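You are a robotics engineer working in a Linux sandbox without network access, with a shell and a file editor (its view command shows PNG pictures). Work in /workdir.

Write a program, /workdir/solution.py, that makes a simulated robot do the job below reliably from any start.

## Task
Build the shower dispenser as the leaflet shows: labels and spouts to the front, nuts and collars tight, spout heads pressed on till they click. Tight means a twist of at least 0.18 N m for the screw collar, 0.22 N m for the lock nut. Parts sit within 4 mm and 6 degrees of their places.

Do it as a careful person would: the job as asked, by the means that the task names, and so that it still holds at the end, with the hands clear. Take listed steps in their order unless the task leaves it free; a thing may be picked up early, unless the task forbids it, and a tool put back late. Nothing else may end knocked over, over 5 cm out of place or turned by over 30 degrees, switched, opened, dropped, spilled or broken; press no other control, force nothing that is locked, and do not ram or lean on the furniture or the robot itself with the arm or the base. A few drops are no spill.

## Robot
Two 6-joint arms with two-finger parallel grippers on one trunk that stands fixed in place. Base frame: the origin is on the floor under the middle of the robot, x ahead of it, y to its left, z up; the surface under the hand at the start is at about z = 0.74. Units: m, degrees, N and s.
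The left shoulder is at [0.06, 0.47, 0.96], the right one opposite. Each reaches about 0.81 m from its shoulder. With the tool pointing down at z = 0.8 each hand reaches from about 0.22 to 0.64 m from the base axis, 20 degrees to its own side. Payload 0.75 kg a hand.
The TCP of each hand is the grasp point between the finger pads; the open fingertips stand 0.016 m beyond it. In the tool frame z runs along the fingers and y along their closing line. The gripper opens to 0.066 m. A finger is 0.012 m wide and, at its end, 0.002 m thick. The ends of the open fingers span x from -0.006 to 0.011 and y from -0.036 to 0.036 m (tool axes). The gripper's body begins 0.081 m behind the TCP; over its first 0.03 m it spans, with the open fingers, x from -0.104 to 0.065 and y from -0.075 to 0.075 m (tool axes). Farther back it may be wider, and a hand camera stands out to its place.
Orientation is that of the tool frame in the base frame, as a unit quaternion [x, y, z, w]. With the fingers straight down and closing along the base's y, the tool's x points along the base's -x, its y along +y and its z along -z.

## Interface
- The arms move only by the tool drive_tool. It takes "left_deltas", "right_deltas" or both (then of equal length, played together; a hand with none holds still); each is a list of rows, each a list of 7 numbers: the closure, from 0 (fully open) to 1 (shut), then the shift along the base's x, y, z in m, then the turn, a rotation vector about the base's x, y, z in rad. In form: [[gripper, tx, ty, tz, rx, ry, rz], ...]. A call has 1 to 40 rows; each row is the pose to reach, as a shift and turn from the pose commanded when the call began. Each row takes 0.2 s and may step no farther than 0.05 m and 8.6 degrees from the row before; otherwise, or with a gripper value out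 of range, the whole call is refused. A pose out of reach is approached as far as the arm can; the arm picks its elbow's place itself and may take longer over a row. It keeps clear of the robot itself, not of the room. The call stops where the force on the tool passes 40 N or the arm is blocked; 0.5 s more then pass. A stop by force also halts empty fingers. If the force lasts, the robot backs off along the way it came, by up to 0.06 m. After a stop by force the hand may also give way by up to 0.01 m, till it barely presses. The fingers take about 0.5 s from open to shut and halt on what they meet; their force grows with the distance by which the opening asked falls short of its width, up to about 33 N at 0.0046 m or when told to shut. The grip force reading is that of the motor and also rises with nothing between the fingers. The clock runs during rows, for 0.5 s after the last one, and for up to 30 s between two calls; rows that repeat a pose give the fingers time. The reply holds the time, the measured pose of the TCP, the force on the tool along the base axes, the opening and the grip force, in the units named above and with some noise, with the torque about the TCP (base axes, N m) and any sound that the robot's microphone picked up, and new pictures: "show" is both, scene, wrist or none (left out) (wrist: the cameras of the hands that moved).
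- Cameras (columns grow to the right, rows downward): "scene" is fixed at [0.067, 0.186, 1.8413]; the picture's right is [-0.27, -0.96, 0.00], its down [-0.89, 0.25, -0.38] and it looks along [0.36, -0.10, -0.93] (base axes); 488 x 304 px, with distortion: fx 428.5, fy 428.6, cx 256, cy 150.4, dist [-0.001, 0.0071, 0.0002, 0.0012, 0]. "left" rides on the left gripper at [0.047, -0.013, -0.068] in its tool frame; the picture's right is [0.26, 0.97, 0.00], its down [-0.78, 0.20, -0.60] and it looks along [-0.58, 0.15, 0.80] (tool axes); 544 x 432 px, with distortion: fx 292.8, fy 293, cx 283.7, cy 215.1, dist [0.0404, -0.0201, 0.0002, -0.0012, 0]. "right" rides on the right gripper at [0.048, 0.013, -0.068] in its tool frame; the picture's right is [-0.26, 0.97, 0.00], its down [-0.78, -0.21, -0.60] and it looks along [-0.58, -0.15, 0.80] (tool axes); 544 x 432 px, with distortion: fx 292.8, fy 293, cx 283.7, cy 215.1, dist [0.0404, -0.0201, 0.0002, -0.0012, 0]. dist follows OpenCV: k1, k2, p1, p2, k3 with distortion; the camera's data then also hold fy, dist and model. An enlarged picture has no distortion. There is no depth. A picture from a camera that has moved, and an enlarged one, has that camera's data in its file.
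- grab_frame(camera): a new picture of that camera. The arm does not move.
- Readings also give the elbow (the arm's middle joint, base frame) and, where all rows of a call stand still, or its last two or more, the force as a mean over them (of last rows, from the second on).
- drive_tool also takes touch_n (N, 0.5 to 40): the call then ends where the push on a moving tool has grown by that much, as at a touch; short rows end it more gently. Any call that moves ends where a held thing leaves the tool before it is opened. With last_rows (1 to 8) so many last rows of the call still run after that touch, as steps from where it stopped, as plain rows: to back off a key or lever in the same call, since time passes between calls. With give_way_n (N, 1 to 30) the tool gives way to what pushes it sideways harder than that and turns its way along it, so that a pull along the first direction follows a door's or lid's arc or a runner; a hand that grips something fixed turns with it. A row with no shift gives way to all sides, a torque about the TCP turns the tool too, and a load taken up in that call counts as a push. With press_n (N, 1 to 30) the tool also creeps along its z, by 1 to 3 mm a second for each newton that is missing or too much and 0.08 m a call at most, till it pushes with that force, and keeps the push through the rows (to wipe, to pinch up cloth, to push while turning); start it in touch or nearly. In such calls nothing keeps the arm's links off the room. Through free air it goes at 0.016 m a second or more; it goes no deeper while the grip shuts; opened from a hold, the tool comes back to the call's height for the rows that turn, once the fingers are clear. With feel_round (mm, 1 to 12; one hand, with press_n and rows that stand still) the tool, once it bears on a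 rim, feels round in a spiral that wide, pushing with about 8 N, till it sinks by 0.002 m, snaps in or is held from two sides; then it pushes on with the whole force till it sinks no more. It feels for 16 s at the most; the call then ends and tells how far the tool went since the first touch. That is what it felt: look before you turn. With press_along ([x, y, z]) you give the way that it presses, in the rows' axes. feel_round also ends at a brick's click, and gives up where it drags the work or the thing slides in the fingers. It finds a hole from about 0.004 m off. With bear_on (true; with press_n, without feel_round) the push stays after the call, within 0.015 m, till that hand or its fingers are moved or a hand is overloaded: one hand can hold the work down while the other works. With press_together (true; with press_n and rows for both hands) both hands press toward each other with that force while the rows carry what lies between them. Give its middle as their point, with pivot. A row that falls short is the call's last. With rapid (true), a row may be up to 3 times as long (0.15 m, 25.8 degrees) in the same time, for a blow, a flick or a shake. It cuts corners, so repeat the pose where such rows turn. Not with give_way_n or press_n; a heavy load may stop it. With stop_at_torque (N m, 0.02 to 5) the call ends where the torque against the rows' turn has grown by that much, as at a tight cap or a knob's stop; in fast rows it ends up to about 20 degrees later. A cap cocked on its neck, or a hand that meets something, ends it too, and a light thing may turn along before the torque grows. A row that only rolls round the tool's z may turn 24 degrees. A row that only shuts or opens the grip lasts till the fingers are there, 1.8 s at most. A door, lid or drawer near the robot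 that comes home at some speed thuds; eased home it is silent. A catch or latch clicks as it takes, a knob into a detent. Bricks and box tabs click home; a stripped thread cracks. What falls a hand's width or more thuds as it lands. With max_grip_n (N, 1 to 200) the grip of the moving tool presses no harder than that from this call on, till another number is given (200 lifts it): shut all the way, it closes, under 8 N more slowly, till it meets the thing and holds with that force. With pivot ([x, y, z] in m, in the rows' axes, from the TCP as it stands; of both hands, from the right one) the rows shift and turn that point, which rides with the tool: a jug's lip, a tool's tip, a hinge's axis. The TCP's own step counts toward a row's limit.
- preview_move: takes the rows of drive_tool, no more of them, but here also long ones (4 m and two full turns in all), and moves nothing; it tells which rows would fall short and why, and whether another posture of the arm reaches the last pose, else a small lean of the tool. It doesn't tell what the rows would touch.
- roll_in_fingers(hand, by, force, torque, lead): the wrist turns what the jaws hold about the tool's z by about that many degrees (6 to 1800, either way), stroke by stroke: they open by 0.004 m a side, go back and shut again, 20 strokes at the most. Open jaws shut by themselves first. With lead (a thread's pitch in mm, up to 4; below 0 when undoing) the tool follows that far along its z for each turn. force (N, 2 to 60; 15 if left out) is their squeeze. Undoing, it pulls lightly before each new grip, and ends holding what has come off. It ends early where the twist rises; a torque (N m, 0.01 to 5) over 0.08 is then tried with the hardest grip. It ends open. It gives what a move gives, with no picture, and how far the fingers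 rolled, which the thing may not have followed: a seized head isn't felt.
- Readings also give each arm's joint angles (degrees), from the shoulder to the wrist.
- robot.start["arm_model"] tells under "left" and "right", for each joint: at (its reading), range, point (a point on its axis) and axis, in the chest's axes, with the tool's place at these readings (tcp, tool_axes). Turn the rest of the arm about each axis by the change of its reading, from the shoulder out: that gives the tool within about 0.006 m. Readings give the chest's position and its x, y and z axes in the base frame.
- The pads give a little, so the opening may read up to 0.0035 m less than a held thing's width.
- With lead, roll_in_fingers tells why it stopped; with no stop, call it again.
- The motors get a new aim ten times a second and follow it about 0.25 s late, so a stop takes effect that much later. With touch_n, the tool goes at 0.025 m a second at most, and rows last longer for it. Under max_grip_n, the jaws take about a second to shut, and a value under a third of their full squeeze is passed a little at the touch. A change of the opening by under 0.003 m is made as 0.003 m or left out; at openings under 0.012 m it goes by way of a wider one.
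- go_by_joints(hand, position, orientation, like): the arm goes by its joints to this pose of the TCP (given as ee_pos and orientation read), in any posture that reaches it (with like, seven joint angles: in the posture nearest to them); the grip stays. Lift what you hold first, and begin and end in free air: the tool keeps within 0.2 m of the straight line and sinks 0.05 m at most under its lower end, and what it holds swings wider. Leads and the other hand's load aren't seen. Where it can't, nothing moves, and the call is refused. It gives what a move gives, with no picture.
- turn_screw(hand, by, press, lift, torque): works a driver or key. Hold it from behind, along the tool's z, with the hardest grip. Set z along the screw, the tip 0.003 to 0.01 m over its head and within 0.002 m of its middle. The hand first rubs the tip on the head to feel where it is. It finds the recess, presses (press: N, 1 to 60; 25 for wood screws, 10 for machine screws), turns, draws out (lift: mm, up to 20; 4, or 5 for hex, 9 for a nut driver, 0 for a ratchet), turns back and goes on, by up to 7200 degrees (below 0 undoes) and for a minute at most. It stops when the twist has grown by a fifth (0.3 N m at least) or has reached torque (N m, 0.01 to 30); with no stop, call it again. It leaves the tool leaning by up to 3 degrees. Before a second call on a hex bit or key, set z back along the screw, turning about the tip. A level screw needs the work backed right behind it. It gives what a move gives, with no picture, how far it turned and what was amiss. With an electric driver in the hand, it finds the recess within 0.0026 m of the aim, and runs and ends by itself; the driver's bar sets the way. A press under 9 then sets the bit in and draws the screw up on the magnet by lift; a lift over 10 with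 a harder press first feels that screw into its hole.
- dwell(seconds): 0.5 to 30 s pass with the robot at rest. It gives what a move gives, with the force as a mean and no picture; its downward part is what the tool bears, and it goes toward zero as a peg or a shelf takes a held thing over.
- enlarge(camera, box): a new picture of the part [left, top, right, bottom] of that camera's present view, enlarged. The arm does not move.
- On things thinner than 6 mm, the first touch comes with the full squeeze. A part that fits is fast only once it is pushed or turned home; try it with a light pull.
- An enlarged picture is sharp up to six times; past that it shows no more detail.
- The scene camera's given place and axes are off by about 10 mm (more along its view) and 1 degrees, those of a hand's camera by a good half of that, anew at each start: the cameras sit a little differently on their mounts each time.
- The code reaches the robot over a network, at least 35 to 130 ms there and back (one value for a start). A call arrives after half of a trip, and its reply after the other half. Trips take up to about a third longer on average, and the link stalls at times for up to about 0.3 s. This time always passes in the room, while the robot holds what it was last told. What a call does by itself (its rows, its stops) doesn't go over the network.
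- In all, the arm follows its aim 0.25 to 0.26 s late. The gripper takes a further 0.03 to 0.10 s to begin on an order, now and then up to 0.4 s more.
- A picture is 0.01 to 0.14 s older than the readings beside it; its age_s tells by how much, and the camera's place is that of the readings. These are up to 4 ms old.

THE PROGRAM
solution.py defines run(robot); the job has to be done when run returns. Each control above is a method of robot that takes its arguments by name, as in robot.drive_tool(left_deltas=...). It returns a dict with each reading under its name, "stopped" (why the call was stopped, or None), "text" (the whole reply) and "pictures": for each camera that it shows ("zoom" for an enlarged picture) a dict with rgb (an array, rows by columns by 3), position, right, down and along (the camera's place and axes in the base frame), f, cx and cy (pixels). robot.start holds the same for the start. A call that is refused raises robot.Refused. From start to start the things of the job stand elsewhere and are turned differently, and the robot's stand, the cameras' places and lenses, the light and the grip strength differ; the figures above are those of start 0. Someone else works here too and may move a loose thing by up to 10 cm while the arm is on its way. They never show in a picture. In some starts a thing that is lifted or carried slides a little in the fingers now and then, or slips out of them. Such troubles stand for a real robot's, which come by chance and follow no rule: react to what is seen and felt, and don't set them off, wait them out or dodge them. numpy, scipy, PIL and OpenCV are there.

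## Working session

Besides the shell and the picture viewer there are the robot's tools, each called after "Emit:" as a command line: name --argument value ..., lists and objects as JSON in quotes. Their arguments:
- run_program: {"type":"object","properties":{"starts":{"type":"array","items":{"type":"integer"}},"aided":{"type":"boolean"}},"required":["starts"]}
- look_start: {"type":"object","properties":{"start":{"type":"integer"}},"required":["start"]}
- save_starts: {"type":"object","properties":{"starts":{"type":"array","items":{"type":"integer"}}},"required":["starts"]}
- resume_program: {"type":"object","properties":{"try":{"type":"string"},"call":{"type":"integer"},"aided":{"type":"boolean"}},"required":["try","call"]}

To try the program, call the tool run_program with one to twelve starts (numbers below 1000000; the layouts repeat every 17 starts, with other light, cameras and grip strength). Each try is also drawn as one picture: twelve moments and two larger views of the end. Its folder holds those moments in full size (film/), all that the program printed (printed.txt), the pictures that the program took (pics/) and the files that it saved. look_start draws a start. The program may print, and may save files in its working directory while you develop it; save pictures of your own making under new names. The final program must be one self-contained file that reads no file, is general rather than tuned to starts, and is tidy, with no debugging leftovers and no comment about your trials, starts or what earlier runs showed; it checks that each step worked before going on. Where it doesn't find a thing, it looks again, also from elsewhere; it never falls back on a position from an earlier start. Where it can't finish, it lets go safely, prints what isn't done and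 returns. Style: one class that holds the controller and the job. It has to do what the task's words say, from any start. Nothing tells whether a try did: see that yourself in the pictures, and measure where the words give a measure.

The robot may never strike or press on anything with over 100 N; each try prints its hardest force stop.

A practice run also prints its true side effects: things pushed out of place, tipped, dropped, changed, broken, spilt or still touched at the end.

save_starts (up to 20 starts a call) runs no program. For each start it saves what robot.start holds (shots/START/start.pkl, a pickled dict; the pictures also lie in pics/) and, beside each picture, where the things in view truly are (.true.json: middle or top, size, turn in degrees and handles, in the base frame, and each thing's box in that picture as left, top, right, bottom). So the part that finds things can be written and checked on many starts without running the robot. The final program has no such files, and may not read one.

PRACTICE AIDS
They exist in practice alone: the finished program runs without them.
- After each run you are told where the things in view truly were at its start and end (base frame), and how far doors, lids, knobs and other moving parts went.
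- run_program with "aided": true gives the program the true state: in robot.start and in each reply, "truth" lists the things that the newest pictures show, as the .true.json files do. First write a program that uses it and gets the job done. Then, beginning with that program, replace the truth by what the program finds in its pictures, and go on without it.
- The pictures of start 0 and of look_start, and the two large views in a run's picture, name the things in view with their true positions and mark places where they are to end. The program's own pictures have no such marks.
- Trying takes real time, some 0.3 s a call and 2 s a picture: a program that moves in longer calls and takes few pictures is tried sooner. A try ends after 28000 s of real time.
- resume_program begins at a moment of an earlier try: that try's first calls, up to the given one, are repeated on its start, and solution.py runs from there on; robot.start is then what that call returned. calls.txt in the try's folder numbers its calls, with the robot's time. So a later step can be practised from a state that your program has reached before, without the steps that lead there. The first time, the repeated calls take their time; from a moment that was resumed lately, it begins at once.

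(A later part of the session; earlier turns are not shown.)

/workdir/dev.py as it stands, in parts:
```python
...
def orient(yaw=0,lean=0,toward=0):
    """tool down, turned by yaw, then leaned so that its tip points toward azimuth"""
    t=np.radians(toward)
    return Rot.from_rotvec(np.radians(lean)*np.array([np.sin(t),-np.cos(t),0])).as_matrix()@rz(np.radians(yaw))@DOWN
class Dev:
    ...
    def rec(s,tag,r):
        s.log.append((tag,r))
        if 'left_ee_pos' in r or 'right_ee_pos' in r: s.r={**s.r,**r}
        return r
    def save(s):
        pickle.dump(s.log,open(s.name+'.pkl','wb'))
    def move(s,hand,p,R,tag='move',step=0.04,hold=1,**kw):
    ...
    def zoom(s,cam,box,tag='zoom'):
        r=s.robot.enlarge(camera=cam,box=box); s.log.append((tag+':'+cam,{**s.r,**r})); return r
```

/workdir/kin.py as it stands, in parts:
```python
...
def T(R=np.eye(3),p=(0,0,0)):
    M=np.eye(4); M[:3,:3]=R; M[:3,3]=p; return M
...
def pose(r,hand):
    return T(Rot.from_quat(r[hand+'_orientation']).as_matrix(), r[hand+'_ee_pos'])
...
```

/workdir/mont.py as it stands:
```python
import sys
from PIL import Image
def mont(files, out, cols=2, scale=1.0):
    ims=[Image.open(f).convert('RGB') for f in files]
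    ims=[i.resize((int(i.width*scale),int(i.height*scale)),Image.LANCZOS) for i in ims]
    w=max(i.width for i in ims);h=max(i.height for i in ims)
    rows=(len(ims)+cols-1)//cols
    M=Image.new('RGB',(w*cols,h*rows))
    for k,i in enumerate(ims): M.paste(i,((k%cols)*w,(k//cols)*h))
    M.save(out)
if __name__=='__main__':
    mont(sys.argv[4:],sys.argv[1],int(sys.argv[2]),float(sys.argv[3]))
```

```bash
cd /workdir; ls runs/*; cat runs/003*/printed.txt
```

```text
runs/002_start0:
calls.txt
film
film.png
pics
printed.txt
solution.py

runs/003_start0:
calls.txt
e1.pkl
film
film.png
pics
printed.txt
solution.py
/workdir/runs/003_start0
move right err mm [-3.3  5.   2.5] deg [ 0.5 -0.1  0.1] F [5.8, 3.0, 1.6] [17.2, -21.1, 0.0, 112.8, 0.5, 88.1, 17.1] None
[ 56.  32.  57.  17. 102.  57.]
move left err mm [3.  1.2 1.9] deg [ 0.2 -0.8  0.4] F [-7.3, 12.1, -3.3] [55.4, 31.9, 0.0, 56.8, 16.1, 102.2, 57.8] None
[66. 24. 84. -0. 72. 66.]
move left err mm [-1.4 -1.2 -9.1] deg [ 0.8  0.7 -0.5] F [5.0, -11.1, -1.0] [65.7, 25.0, 0.0, 83.6, 0.4, 72.4, 65.0] None
[45. 30. 71. 17. 97. 44.]
move left err mm [-2.3  2.2  9. ] deg [-0.5 -0.4  0.8] F [-8.7, 7.5, -1.4] [44.5, 28.8, 0.0, 71.5, 17.8, 96.9, 44.7] None
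skip [0.36, 0.03, 0.93]
[ 43.  18.  88.  -3.  84. -16.]
move left err mm [-1.2 -3.8 -6. ] deg [ 0.3  2.1 -0.3] F [9.0, -8.1, 0.3] [43.4, 19.6, 0.0, 86.5, -1.8, 85.4, -16.8] None
[ 38.  19.  92.  -0.  69. -52.]
move left err mm [1.  1.6 0.3] deg [-0.7  0.7  0.2] F [7.2, -6.4, 0.1] [37.8, 18.9, 0.0, 91.6, 1.0, 69.7, -52.5] None
[ 57.  15. 107.  -4.  49.  19.]
move left err mm [1.4 3.5 1.6] deg [ 1.5 -0.9  0.1] F [4.3, -7.2, -1.2] [57.2, 15.0, 0.0, 106.3, -5.8, 50.1, 20.5] None
[ 73.  10. 109. -10.  55.  69.]
move left err mm [ 2.  -0.1 -2.2] deg [ 1.3 -0.7 -0. ] F [3.2, -6.8, -2.7] [73.5, 11.3, 0.0, 108.3, -10.9, 55.9, 69.1] None
[ 31.   0. 114.  10.  83.  28.]
move left err mm [-6.5  0.2  5.9] deg [-0.5  0.3  1.1] F [-1.9, 0.1, -3.6] [30.5, -1.3, 0.0, 114.5, 11.0, 84.2, 28.6] None
[24. 16. 93.  8. 90. 22.]
move left err mm [ 1.7 -3.1 -0.9] deg [-0.4 -0.3 -0.3] F [-8.2, 2.1, -2.3] [23.9, 16.2, 0.0, 92.2, 8.1, 89.7, 22.2] None
[ 28.  12. 113.  -6.  46.  32.]
move left err mm [ 1.1  2.4 -1.1] deg [ 0.1  0.8 -0.2] F [8.9, -3.0, -2.5] [27.1, 12.8, 0.0, 112.5, -5.8, 46.7, 30.6] None
[ 15.  24.  71.   5. 105.  45.]
move left err mm [-1.  -5.   3.5] deg [ 0.8 -0.8 -0.9] F [-11.6, 2.9, -2.9] [15.8, 23.2, 0.0, 70.6, 4.3, 104.9, 45.5] None
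[  4.  -5. 108.   1.  87. -27.]
move left err mm [ 4.3  1.9 -0.3] deg [-0.8  1.4  0.9] F [8.6, -0.7, 1.2] [2.5, -3.3, 0.0, 106.3, 1.5, 88.4, -27.0] None
[ 27. -17. 110.  -0.  87.  27.]
move left err mm [0.2 1.9 0.8] deg [ 0.9 -0.2 -0.3] F [4.6, -2.2, -0.6] [26.8, -17.1, 0.0, 109.7, -0.9, 87.6, 26.6] None
t: 26.2
left_ee_pos: [0.3002, 0.3519, 1.0508]
left_orientation: [0.003, 1.0, 0.008, 0.002]
left_ft_force: [4.6, -2.2, -0.6]
left_moment: [-0.12, -0.08, -0.08]
left_gripper_width: 0.0661
left_grasp_force: 0.0
left_joint angles: [26.8, -17.1, 0.0, 109.7, -0.9, 87.6, 26.6]
left_elbow: [0.032, 0.4839, 1.2639]
right_ee_pos: [0.2951, -0.3959, 1.0519]
right_orientation: [0.0, 1.0, 0.004, -0.001]
right_ft_force: [3.1, 1.6, 0.8]
right_moment: [0.0, -0.06, -0.07]
right_gripper_width: 0.0661
right_grasp_force: 0.0
right_joint angles: [17.1, -21.3, 0.0, 113.2, 0.5, 88.1, 17.0]
right_elbow: [0.0091, -0.486, 1.261]
left joints allow a turn about the tool's z of: [200.0, -140.0]
chest position: [-0.0001, -0.0001, 0.96]
chest axes: [[1.0, 0.0, 0.0], [0.0, 1.0, 0.0], [0.0, 0.0, 1.0]]
move right err mm [ 6.9 -4.9 -2.3] deg [-0.7 -0.7 -0.1] F [-8.6, -12.0, -3.4] [54.9, 32.2, 0.0, 57.1, 15.8, 102.2, 56.8] None
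move right err mm [ 0.2  2.1 -7.2] deg [-0.8  0.5  0.6] F [5.8, 11.1, -0.2] [65.6, 25.2, 0.0, 83.1, 0.2, 72.7, 64.9] None
move right err mm [-5.5 -5.7  8.3] deg [ 0.5 -0.3 -1. ] F [-8.8, -7.5, -1.1] [44.5, 27.9, 0.0, 73.1, 17.8, 96.2, 44.6] None
skip [0.36, -0.03, 0.93]
move right err mm [ 1.4  6.1 -6.1] deg [-0.3  2.3  0.2] F [8.1, 9.7, -0.4] [43.3, 20.2, 0.0, 85.4, -1.7, 85.8, -16.8] None
move right err mm [-0.3 -0.6  0.2] deg [0.8 0.5 0.2] F [4.5, 3.5, -1.8] [38.0, 18.7, 0.0, 91.9, 0.9, 69.4, -52.5] None
move right err mm [ 2.3 -4.1  3.3] deg [-1.5 -0.9 -0.4] F [3.8, 3.2, -1.1] [57.1, 14.8, 0.0, 106.2, -5.8, 50.3, 20.6] None
move right err mm [ 3.2 -0.2  0.9] deg [-1.2 -0.7  0. ] F [1.9, 5.2, -2.9] [73.3, 11.0, 0.0, 108.1, -10.7, 56.2, 68.7] None
move right err mm [-6.7  1.5  7.5] deg [ 0.8 -0.3 -0.8] F [-6.6, -4.1, -2.9] [30.9, -1.7, 0.0, 114.5, 10.9, 83.9, 28.8] None
move right err mm [-0.3  3.3 -4.5] deg [0.  0.1 0. ] F [-8.4, -3.2, -1.3] [24.0, 16.4, 0.0, 92.7, 8.1, 89.5, 22.6] None
move right err mm [-0.7 -3.9 -6.3] deg [-0.2  0.6  0.1] F [7.9, 4.0, -2.8] [27.0, 13.0, 0.0, 113.5, -6.2, 45.4, 30.9] None
move right err mm [4.1 2.3 5.9] deg [-0.2 -0.6  0.5] F [-11.2, -2.2, -4.7] [15.0, 24.2, 0.0, 68.6, 4.8, 106.0, 45.1] None
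move right err mm [3.2 3.  0.8] deg [ 0.7  1.1 -0.5] F [7.9, 2.0, 2.1] [3.6, -3.7, 0.0, 106.5, 1.4, 88.3, -26.2] None
move right err mm [-0.5 -3.8 -0.8] deg [-0.8 -0.1  0. ] F [3.3, 0.6, -1.7] [26.5, -17.3, 0.0, 110.2, -0.8, 87.4, 26.4] None
taken
```

```bash
cd /workdir; ls runs/003_start0/pics | grep png | tr '\n' ' '; python3 mont.py v/a.png 4 0.9 $(ls runs/003_start0/pics/*left.png | tail -n +2 | head -12); python3 mont.py v/b.png 4 0.9 $(ls runs/003_start0/pics/*right.png | tail -n +2 | head -12)
```

```text
000_left.png 000_right.png 000_scene.png 002_left.png 003_left.png 004_left.png 006_left.png 007_left.png 008_left.png 010_left.png 011_left.png 012_left.png 014_left.png 015_left.png 016_left.png 018_left.png 019_right.png 020_right.png 022_right.png 023_right.png 024_right.png 026_right.png 027_right.png 028_right.png 030_right.png 031_right.png 032_right.png 034_right.png 035_right.png 036_scene.png 
```

View /workdir/v/a.png

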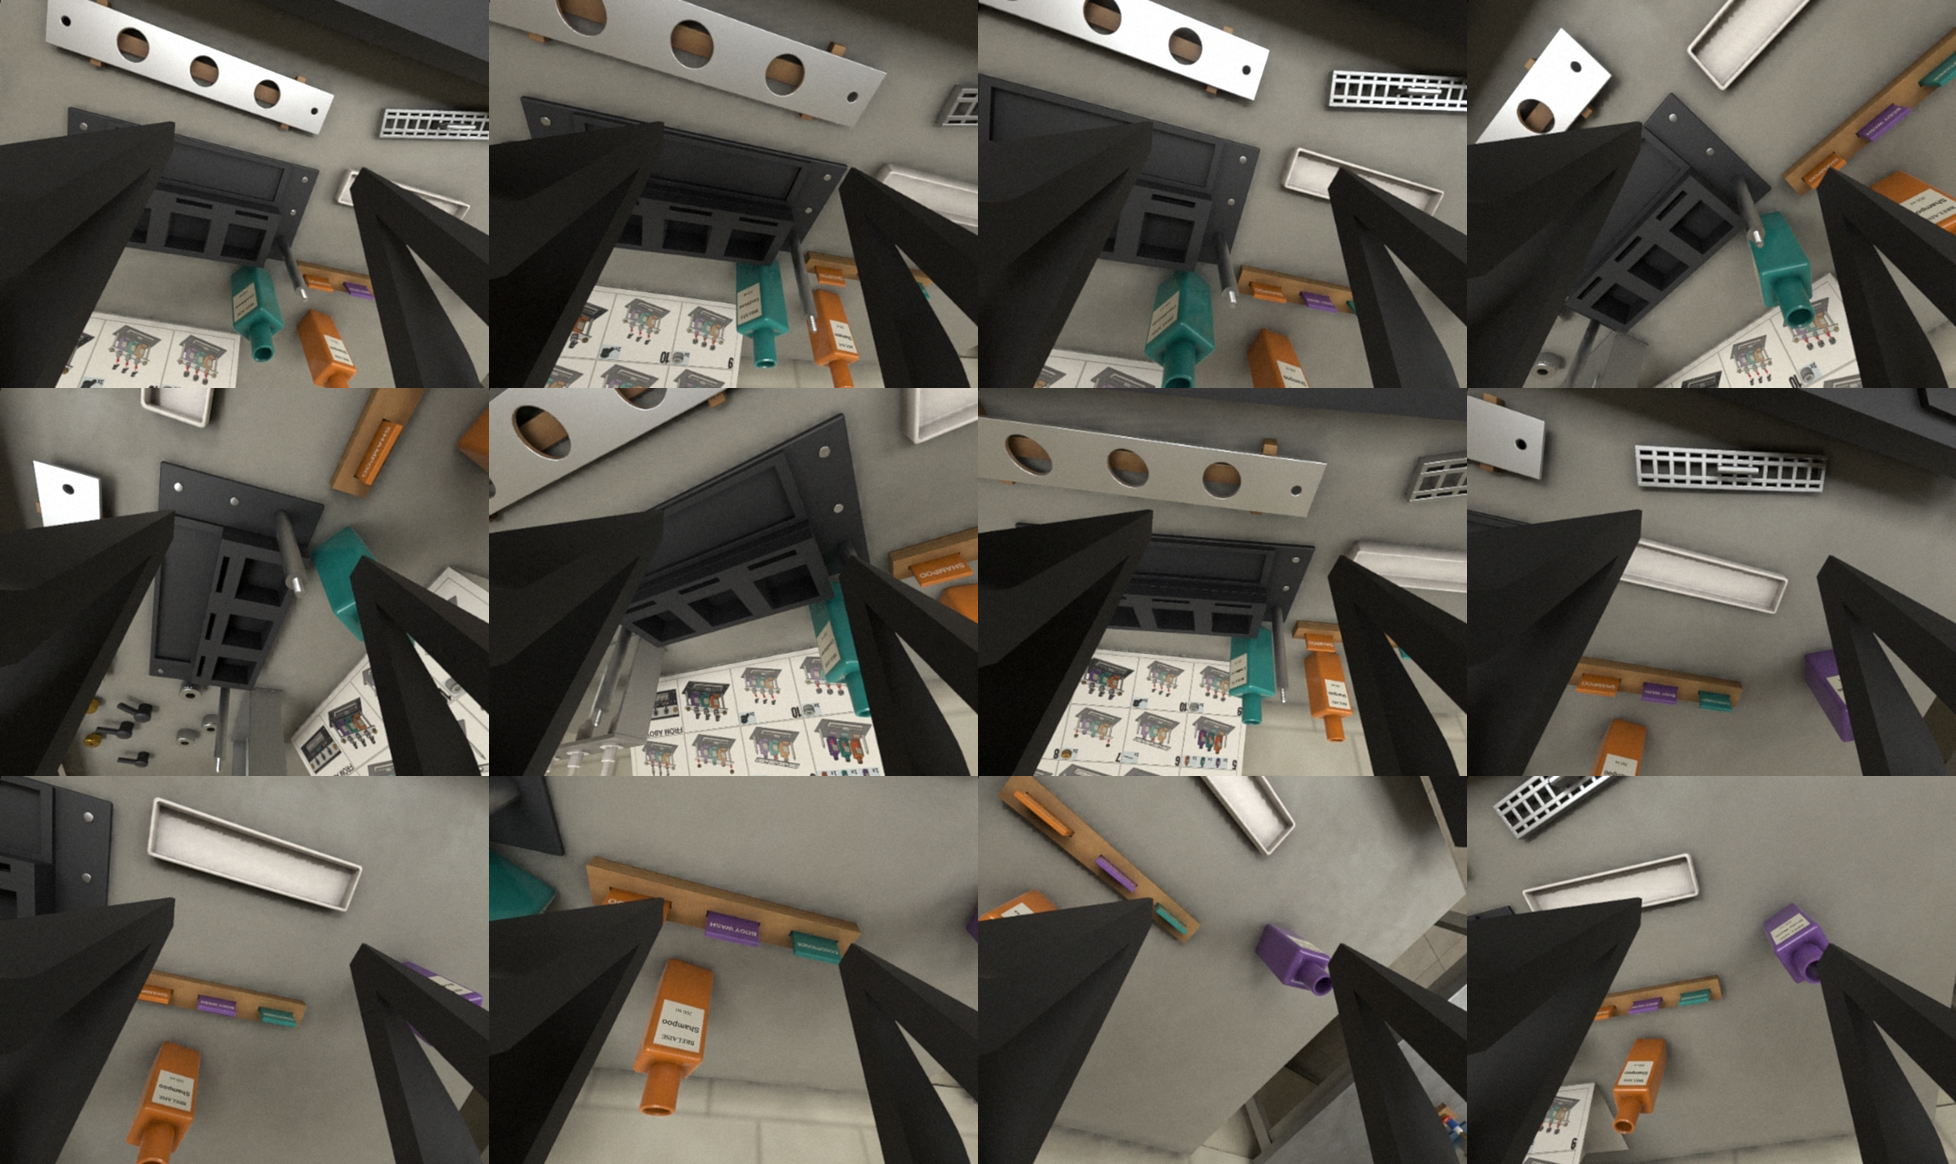

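View /workdir/v/b.png

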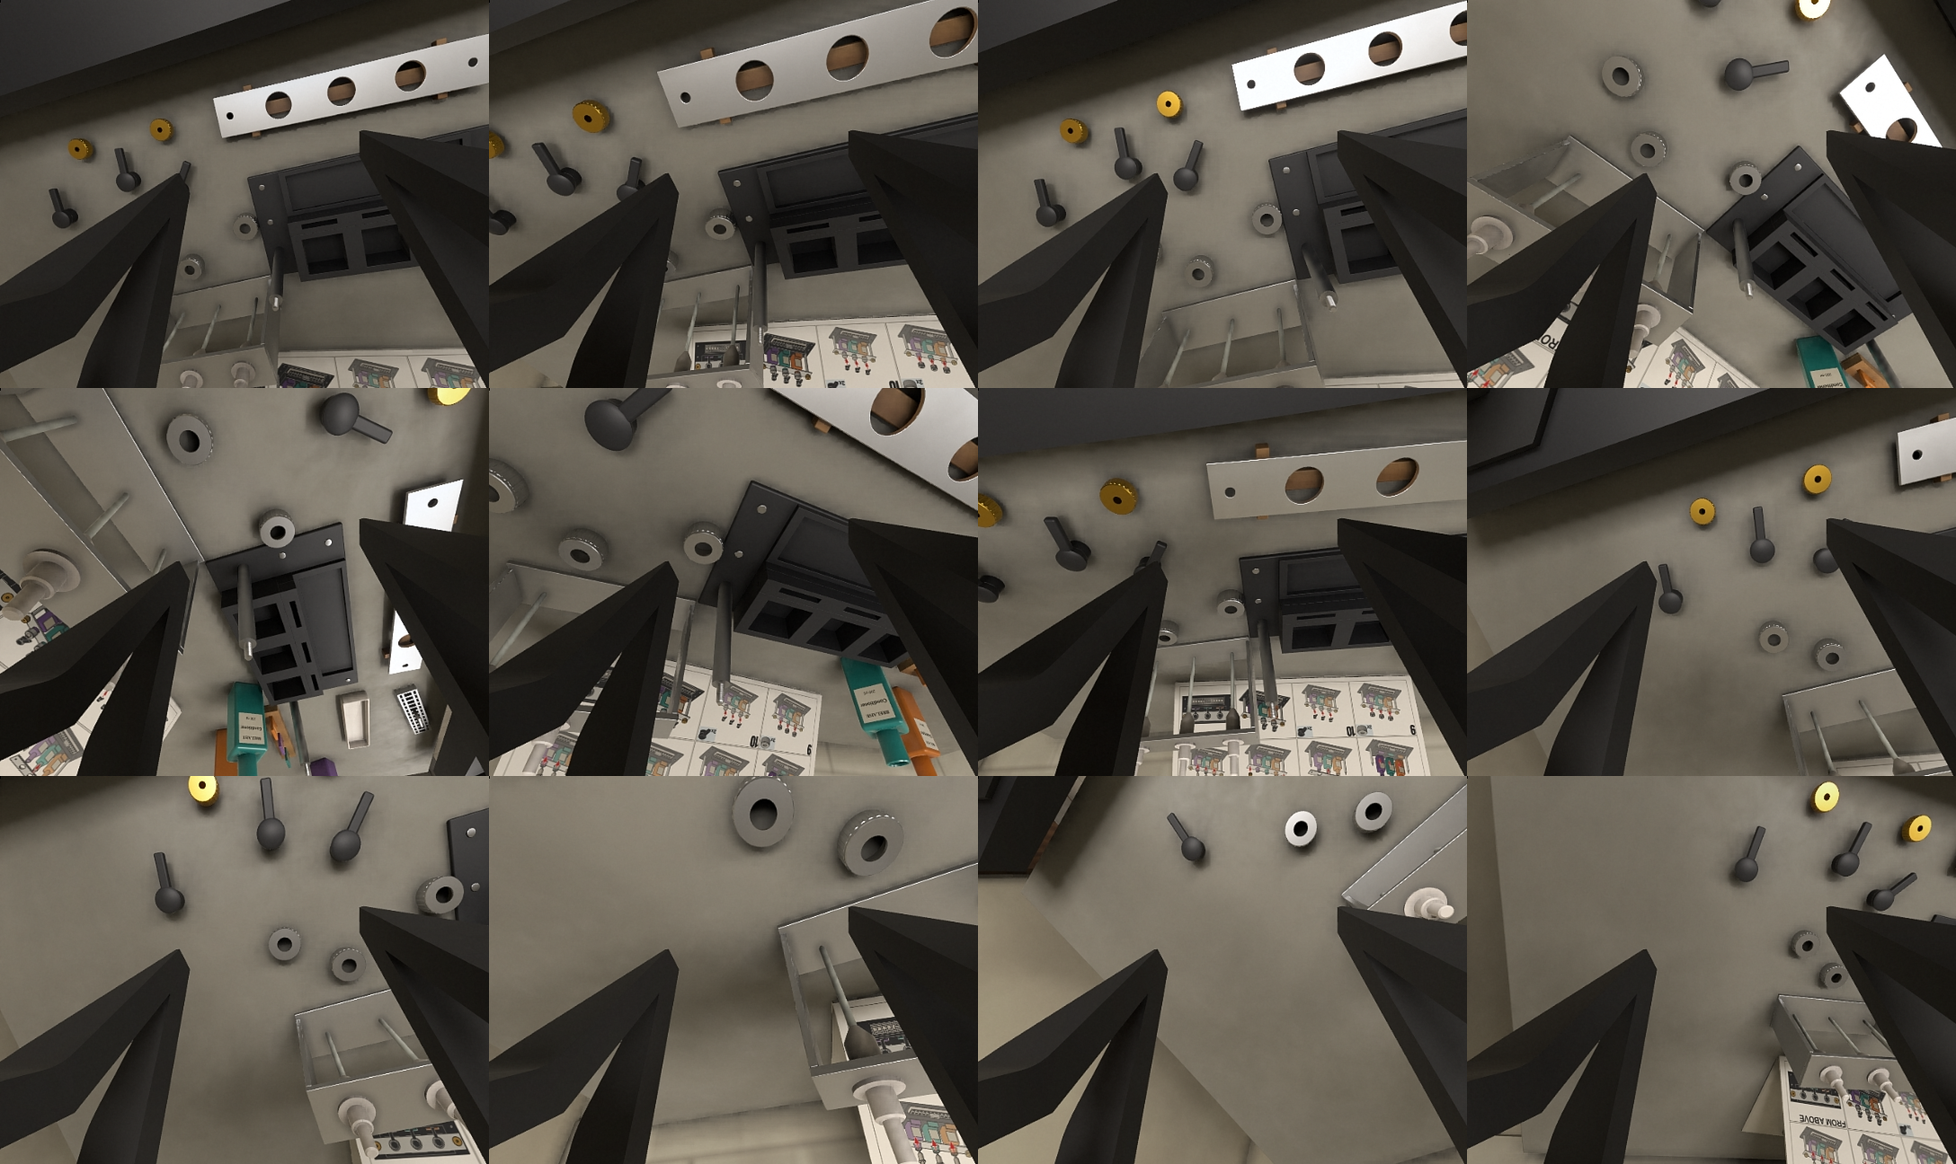

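```bash
cd /workdir; cat >> dev.py <<'EOF'
    def campose(s,hand):
        st=s.log[0][1]; p=st['pictures'][hand]
        X=np.linalg.inv(pose(st,hand))@T(np.c_[p['right'],p['down'],p['along']],p['position'])
        return pose(s.r,hand)@X
    def zoom_at(s,hand,P,k,tag='zoom'):
        c=np.linalg.inv(s.campose(hand))@np.r_[P,1]
        u=283.7+292.8*c[0]/c[2]; v=215.1+293*c[1]/c[2]
        w,h=544/k/2,432/k/2
        u=np.clip(u,w,544-w); v=np.clip(v,h,432-h)
        return s.zoom(hand,[int(u-w),int(v-h),int(u+w),int(v+h)],tag)
    def tiles(s,hand,tag='tile'):
        for b in ([0,0,272,216],[272,0,544,216],[0,216,272,432],[272,216,544,432]): s.zoom(hand,b,tag)
    def grip(s,hand,g,**kw):
        s.g[hand]=g
        return s.rec('grip',s.robot.drive_tool(**{hand+'_deltas':[[g,0,0,0,0,0,0]]*3},**kw))
import sys
def quiet(): sys.stdout=open('log.txt','w',buffering=1)
EOF
cat > solution.py <<'EOF'
import sys, os
sys.path.insert(0,'/workdir')
from dev import *
def run(robot):
    quiet()
    d=Dev(robot,'e2')
    d.move('right',[0.3,-0.4,1.05],orient(0))
    for p,yaw,lean,tw in [([0.40,0.08,0.95],0,-10,0),([0.36,0.03,0.9],-90,15,-50),([0.30,0.05,0.86],0,10,0),([0.42,0.12,0.93],-130,10,-40)]:
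        d.move('left',p,orient(yaw,lean,tw),show='wrist'); d.tiles('left')
    d.move('left',[0.27,0.32,0.86],orient(0,0),show='wrist')
    d.zoom_at('left',[0.226,0.327,0.754],1.6); d.zoom_at('left',[0.34,0.317,0.754],1.6)
    d.move('left',[0.18,0.32,0.83],orient(0,20),show='wrist')
    d.zoom_at('left',[0.226,0.327,0.754],2);
    d.move('left',[0.45,0.29,0.85],orient(0,25),show='wrist')
    d.zoom_at('left',[0.492,0.304,0.761],3); d.zoom_at('left',[0.588,0.272,0.805],1.6)
    d.move('left',[0.35,0.3,1.0],orient(0,0),show='wrist')
    d.move('left',[0.35,0.35,0.9],orient(0,0),show='wrist')
    for g in (0.15,0.3,0.45,0.6,0.75,0.9,1.0,0):
        r=d.grip('left',g,show='wrist'); print(g,r['left_gripper_width'])
    d.move('left',[0.3,0.35,1.05],orient(0,0))
    d.move('right',[0.26,-0.24,0.84],orient(0,10),show='wrist')
    d.zoom_at('right',[0.311,-0.209,0.751],4); d.zoom_at('right',[0.278,-0.281,0.751],4); d.zoom_at('right',[0.4,-0.295,0.751],6)
    d.move('right',[0.17,-0.22,0.83],orient(0,10),show='wrist'); d.tiles('right')
    d.move('right',[0.38,-0.24,0.88],orient(0,30),show='wrist')
    d.zoom_at('right',[0.51,-0.212,0.87],3);d.zoom_at('right',[0.51,-0.212,0.80],2)
    d.move('right',[0.3,-0.3,1.0],orient(0,0))
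    d.move('left',[0.3,0.08,1.0],orient(0,0))
    d.move('right',[0.3,-0.15,0.98],orient(90,50,90),show='wrist'); d.zoom_at('right',[0.3,0.08,1.05],1.6)
    d.move('left',[0.3,0.08,1.0],orient(-90,0),show='none'); d.zoom_at('right',[0.3,0.08,1.05],1.6)
    d.grip('left',0.6); d.zoom_at('right',[0.3,0.08,1.05],1.6)
    d.grip('left',1); d.zoom_at('right',[0.3,0.08,1.05],1.6)
    d.save()
EOF
```

```text
(no output)
```

Emit:
run_program --starts '[0]'

```text
start 0: the program ran to its end; ended at 59 s after 62 calls; force stops 0; side effects: none; picture: runs/004_start0/film.png
truly, at the start (base frame, m): shampoo flask middle [0.588, 0.272, 0.805], turned -104.0 degrees; shampoo sign middle [0.489, 0.234, 0.761], turned -92.0 degrees; pump insert middle [0.506, -0.152, 0.824], turned -86.0 degrees; conditioner flask middle [0.513, 0.137, 0.805], turned -35.0 degrees; conditioner sign middle [0.495, 0.374, 0.761], turned -92.0 degrees; pump insert middle [0.51, -0.212, 0.824], turned -86.0 degrees; body wash flask middle [0.433, 0.513, 0.805], turned -67.0 degrees; body wash sign middle [0.492, 0.304, 0.761], turned -92.0 degrees; pump insert middle [0.514, -0.271, 0.824], turned -86.0 degrees; locking yoke middle [0.251, 0.011, 0.754], turned -93.0 degrees; drip pan middle [0.34, 0.317, 0.749], turned -92.0 degrees; drip grid middle [0.226, 0.327, 0.754], turned -77.0 degrees; screw collar middle [0.391, -0.139, 0.749], turned -87.0 degrees; spout head middle [0.311, -0.209, 0.751], turned -127.0 degrees; screw collar middle [0.4, -0.295, 0.749], turned -59.0 degrees; spout head middle [0.278, -0.281, 0.751], turned -98.0 degrees
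truly, at the end (base frame, m): shampoo flask middle [0.588, 0.272, 0.805], turned -104.0 degrees; shampoo sign middle [0.489, 0.234, 0.761], turned -92.0 degrees; pump insert middle [0.506, -0.152, 0.824], turned -86.0 degrees; conditioner flask middle [0.513, 0.137, 0.805], turned -35.0 degrees; conditioner sign middle [0.495, 0.374, 0.761], turned -92.0 degrees; pump insert middle [0.51, -0.212, 0.824], turned -86.0 degrees; body wash flask middle [0.433, 0.513, 0.805], turned -67.0 degrees; body wash sign middle [0.492, 0.304, 0.761], turned -92.0 degrees; pump insert middle [0.514, -0.271, 0.824], turned -86.0 degrees; locking yoke middle [0.251, 0.011, 0.754], turned -93.0 degrees; drip pan middle [0.34, 0.317, 0.749], turned -92.0 degrees; drip grid middle [0.226, 0.327, 0.754], turned -77.0 degrees; screw collar middle [0.391, -0.139, 0.749], turned -87.0 degrees; spout head middle [0.311, -0.209, 0.751], turned -127.0 degrees; screw collar middle [0.4, -0.295, 0.749], turned -59.0 degrees; spout head middle [0.278, -0.281, 0.751], turned -98.0 degrees
```

```bash
cd /workdir; cat > ld.py <<'EOF'
import pickle,glob,numpy as np,cv2
from PIL import Image, ImageDraw
def load(run,name):
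    L=pickle.load(open(glob.glob(f'/workdir/runs/{run:03d}_*/{name}.pkl')[0],'rb'))
    P=[]
    for tag,r in L:
        if tag=='start':
            for c in ('left','right'): P.append((tag,c,r['pictures'][c],r))
        else:
            for c,p in (r.get('pictures') or {}).items():
                P.append((tag,tag.split(':')[1] if c=='zoom' else c,p,r))
    return L,P
def gam(im,g=0.6):
    return (255*(im/255.)**g).astype(np.uint8)
def sheet(ims,out,cols=3,scale=1.0,labels=None):
    ims=[Image.fromarray(i) for i in ims]
    ims=[i.resize((int(i.width*scale),int(i.height*scale)),Image.BICUBIC) for i in ims]
    w=max(i.width for i in ims);h=max(i.height for i in ims)
    M=Image.new('RGB',(w*cols,h*((len(ims)+cols-1)//cols)))
    for k,i in enumerate(ims):
        M.paste(i,((k%cols)*w,(k//cols)*h))
        if labels is not None: ImageDraw.Draw(M).text(((k%cols)*w+3,(k//cols)*h+3),str(labels[k]),fill=(255,255,0))
    M.save(out)
EOF
grep -v move runs/004*/log.txt; python3 - <<'EOF'
from ld import *
L,P=load(4,'e2')
print([(i,t,p['rgb'].shape[:2]) if t.startswith('zoom') else (i,t[:4]) for i,(t,c,p,r) in enumerate(P)])
I=[23,24,26,28,29,41,42,43,45,46,50,51]
sheet([gam(P[i][2]['rgb'],0.8) for i in I],'v/a.png',4,0.9,I)
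I=[3,4,5,6]
sheet([gam(P[i][2]['rgb']) for i in I],'v/b.png',2,1.4,I)
EOF
```

```text
0.15 0.056
0.3 0.0461
0.45 0.036
0.6 0.0261
0.75 0.0171
0.9 0.0061
1.0 0.0
0 0.0655
[(0, 'star'), (1, 'star'), (2, 'move'), (3, 'tile'), (4, 'tile'), (5, 'tile'), (6, 'tile'), (7, 'move'), (8, 'tile'), (9, 'tile'), (10, 'tile'), (11, 'tile'), (12, 'move'), (13, 'tile'), (14, 'tile'), (15, 'tile'), (16, 'tile'), (17, 'move'), (18, 'tile'), (19, 'tile'), (20, 'tile'), (21, 'tile'), (22, 'move'), (23, 'zoom:left', (435, 544)), (24, 'zoom:left', (435, 544)), (25, 'move'), (26, 'zoom:left', (435, 544)), (27, 'move'), (28, 'zoom:left', (435, 544)), (29, 'zoom:left', (435, 544)), (30, 'move'), (31, 'move'), (32, 'grip'), (33, 'grip'), (34, 'grip'), (35, 'grip'), (36, 'grip'), (37, 'grip'), (38, 'grip'), (39, 'grip'), (40, 'move'), (41, 'zoom:right', (435, 544)), (42, 'zoom:right', (435, 544)), (43, 'zoom:right', (435, 544)), (44, 'move'), (45, 'tile'), (46, 'tile'), (47, 'tile'), (48, 'tile'), (49, 'move'), (50, 'zoom:right', (435, 544)), (51, 'zoom:right', (435, 544)), (52, 'move'), (53, 'zoom:right', (435, 544)), (54, 'zoom:right', (435, 544)), (55, 'zoom:right', (435, 544)), (56, 'zoom:right', (435, 544))]
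```

View /workdir/v/a.png

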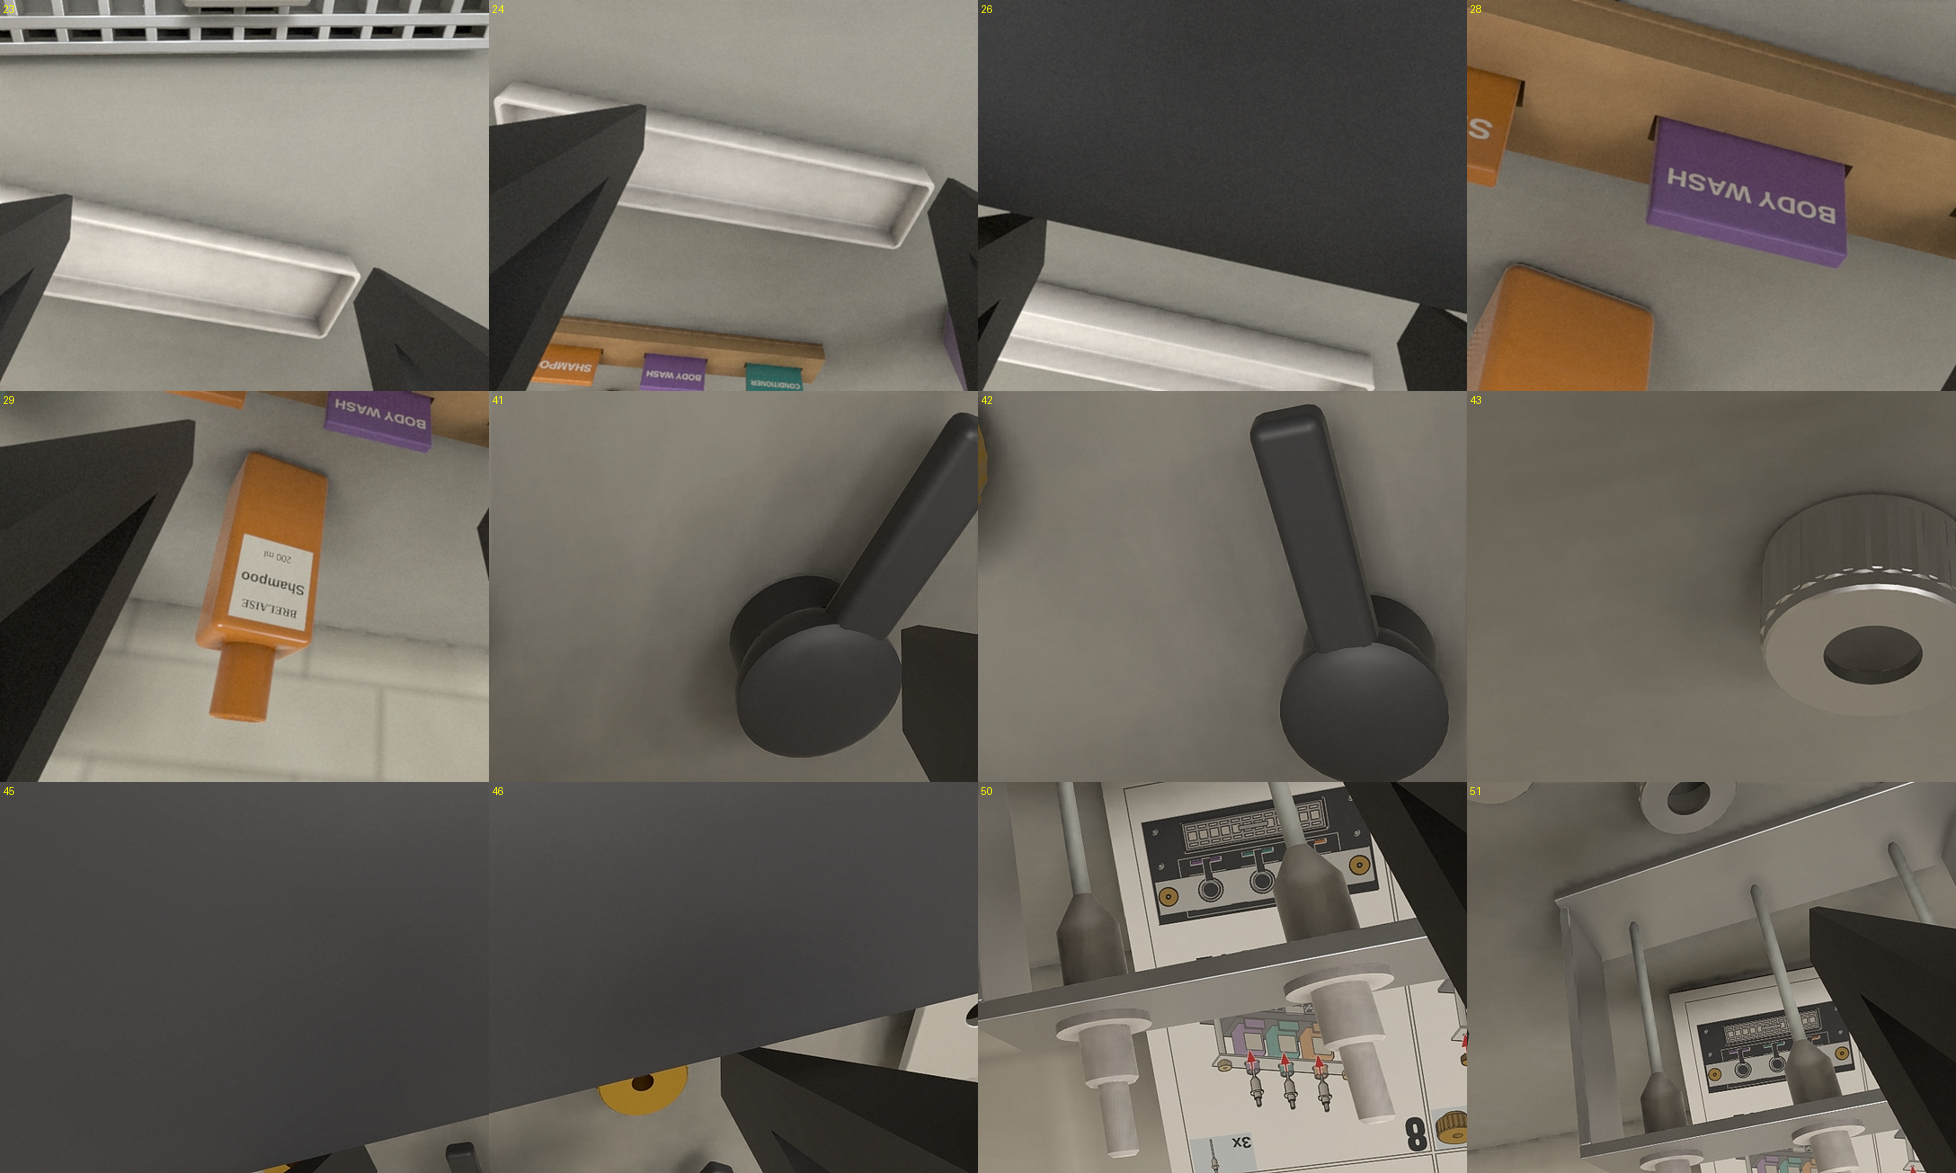

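View /workdir/v/b.png

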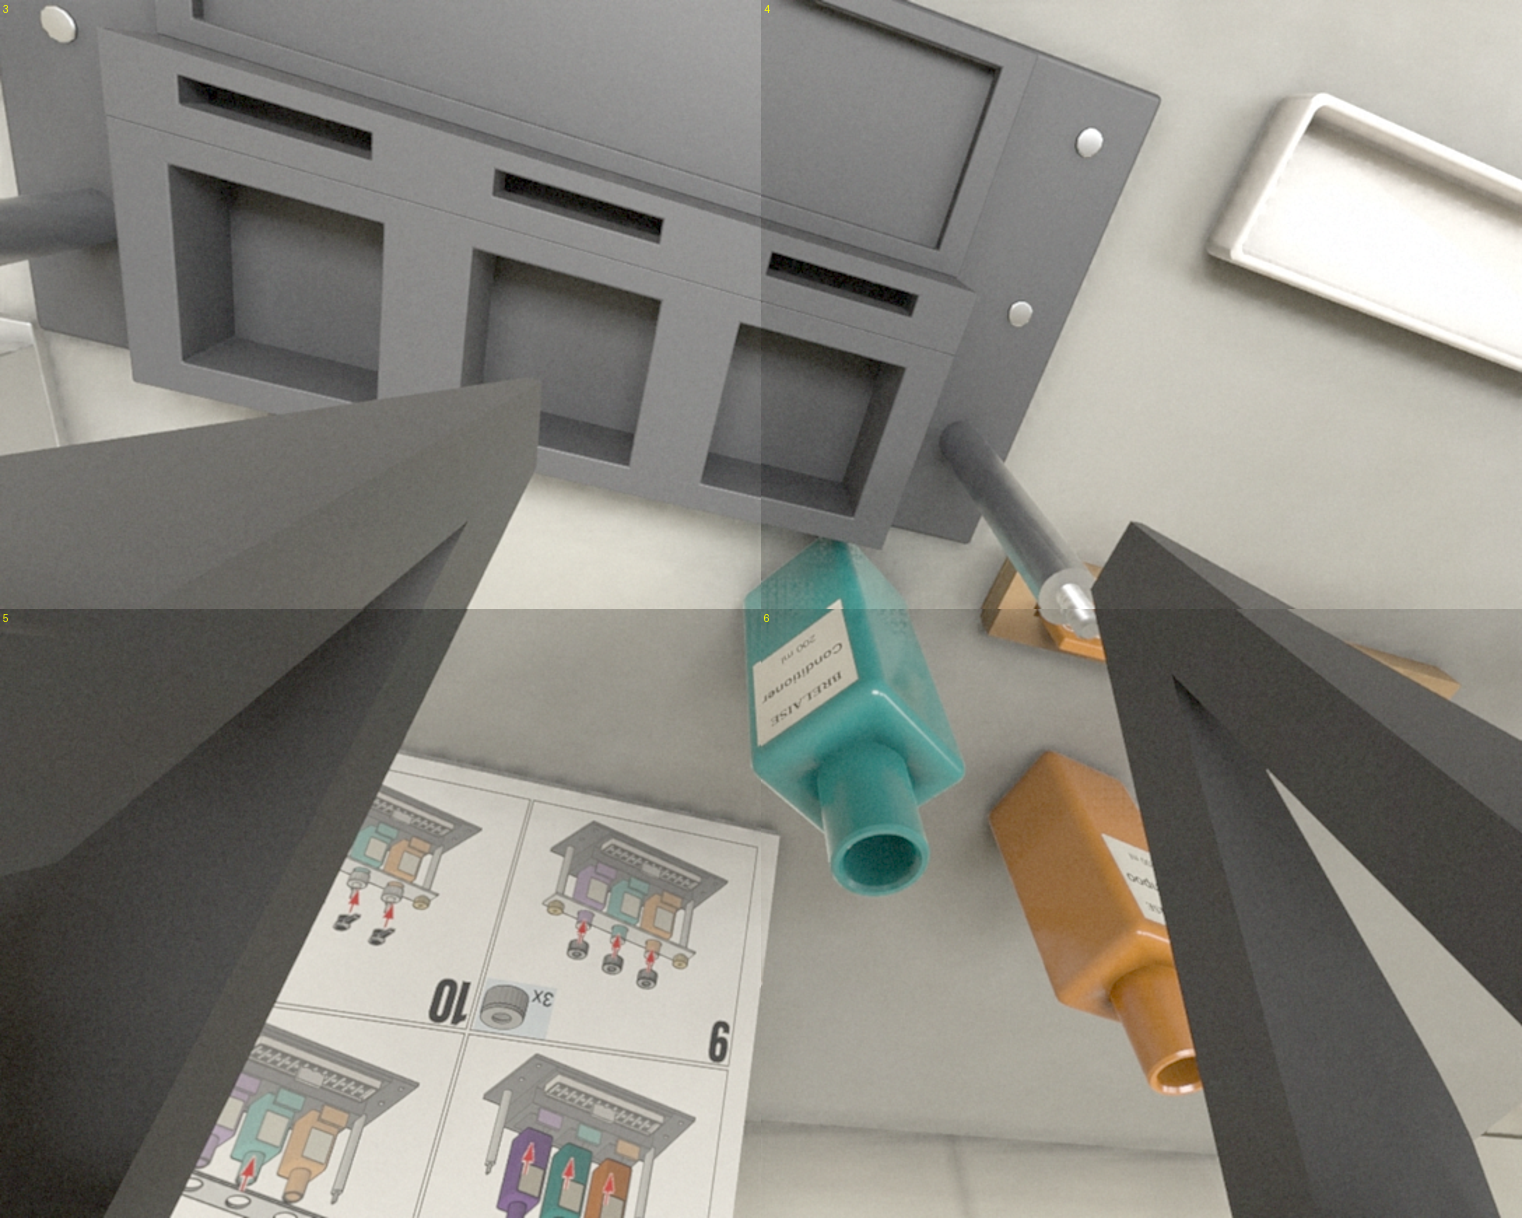

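```bash
cd /workdir; python3 - <<'EOF'
from ld import *
L,P=load(4,'e2')
I=[32,34,36,38,53,54,55,56,22,25,40,44]
sheet([gam(P[i][2]['rgb'],0.6) for i in I],'v/a.png',4,0.9,I)
EOF
```

```text
(no output)
```

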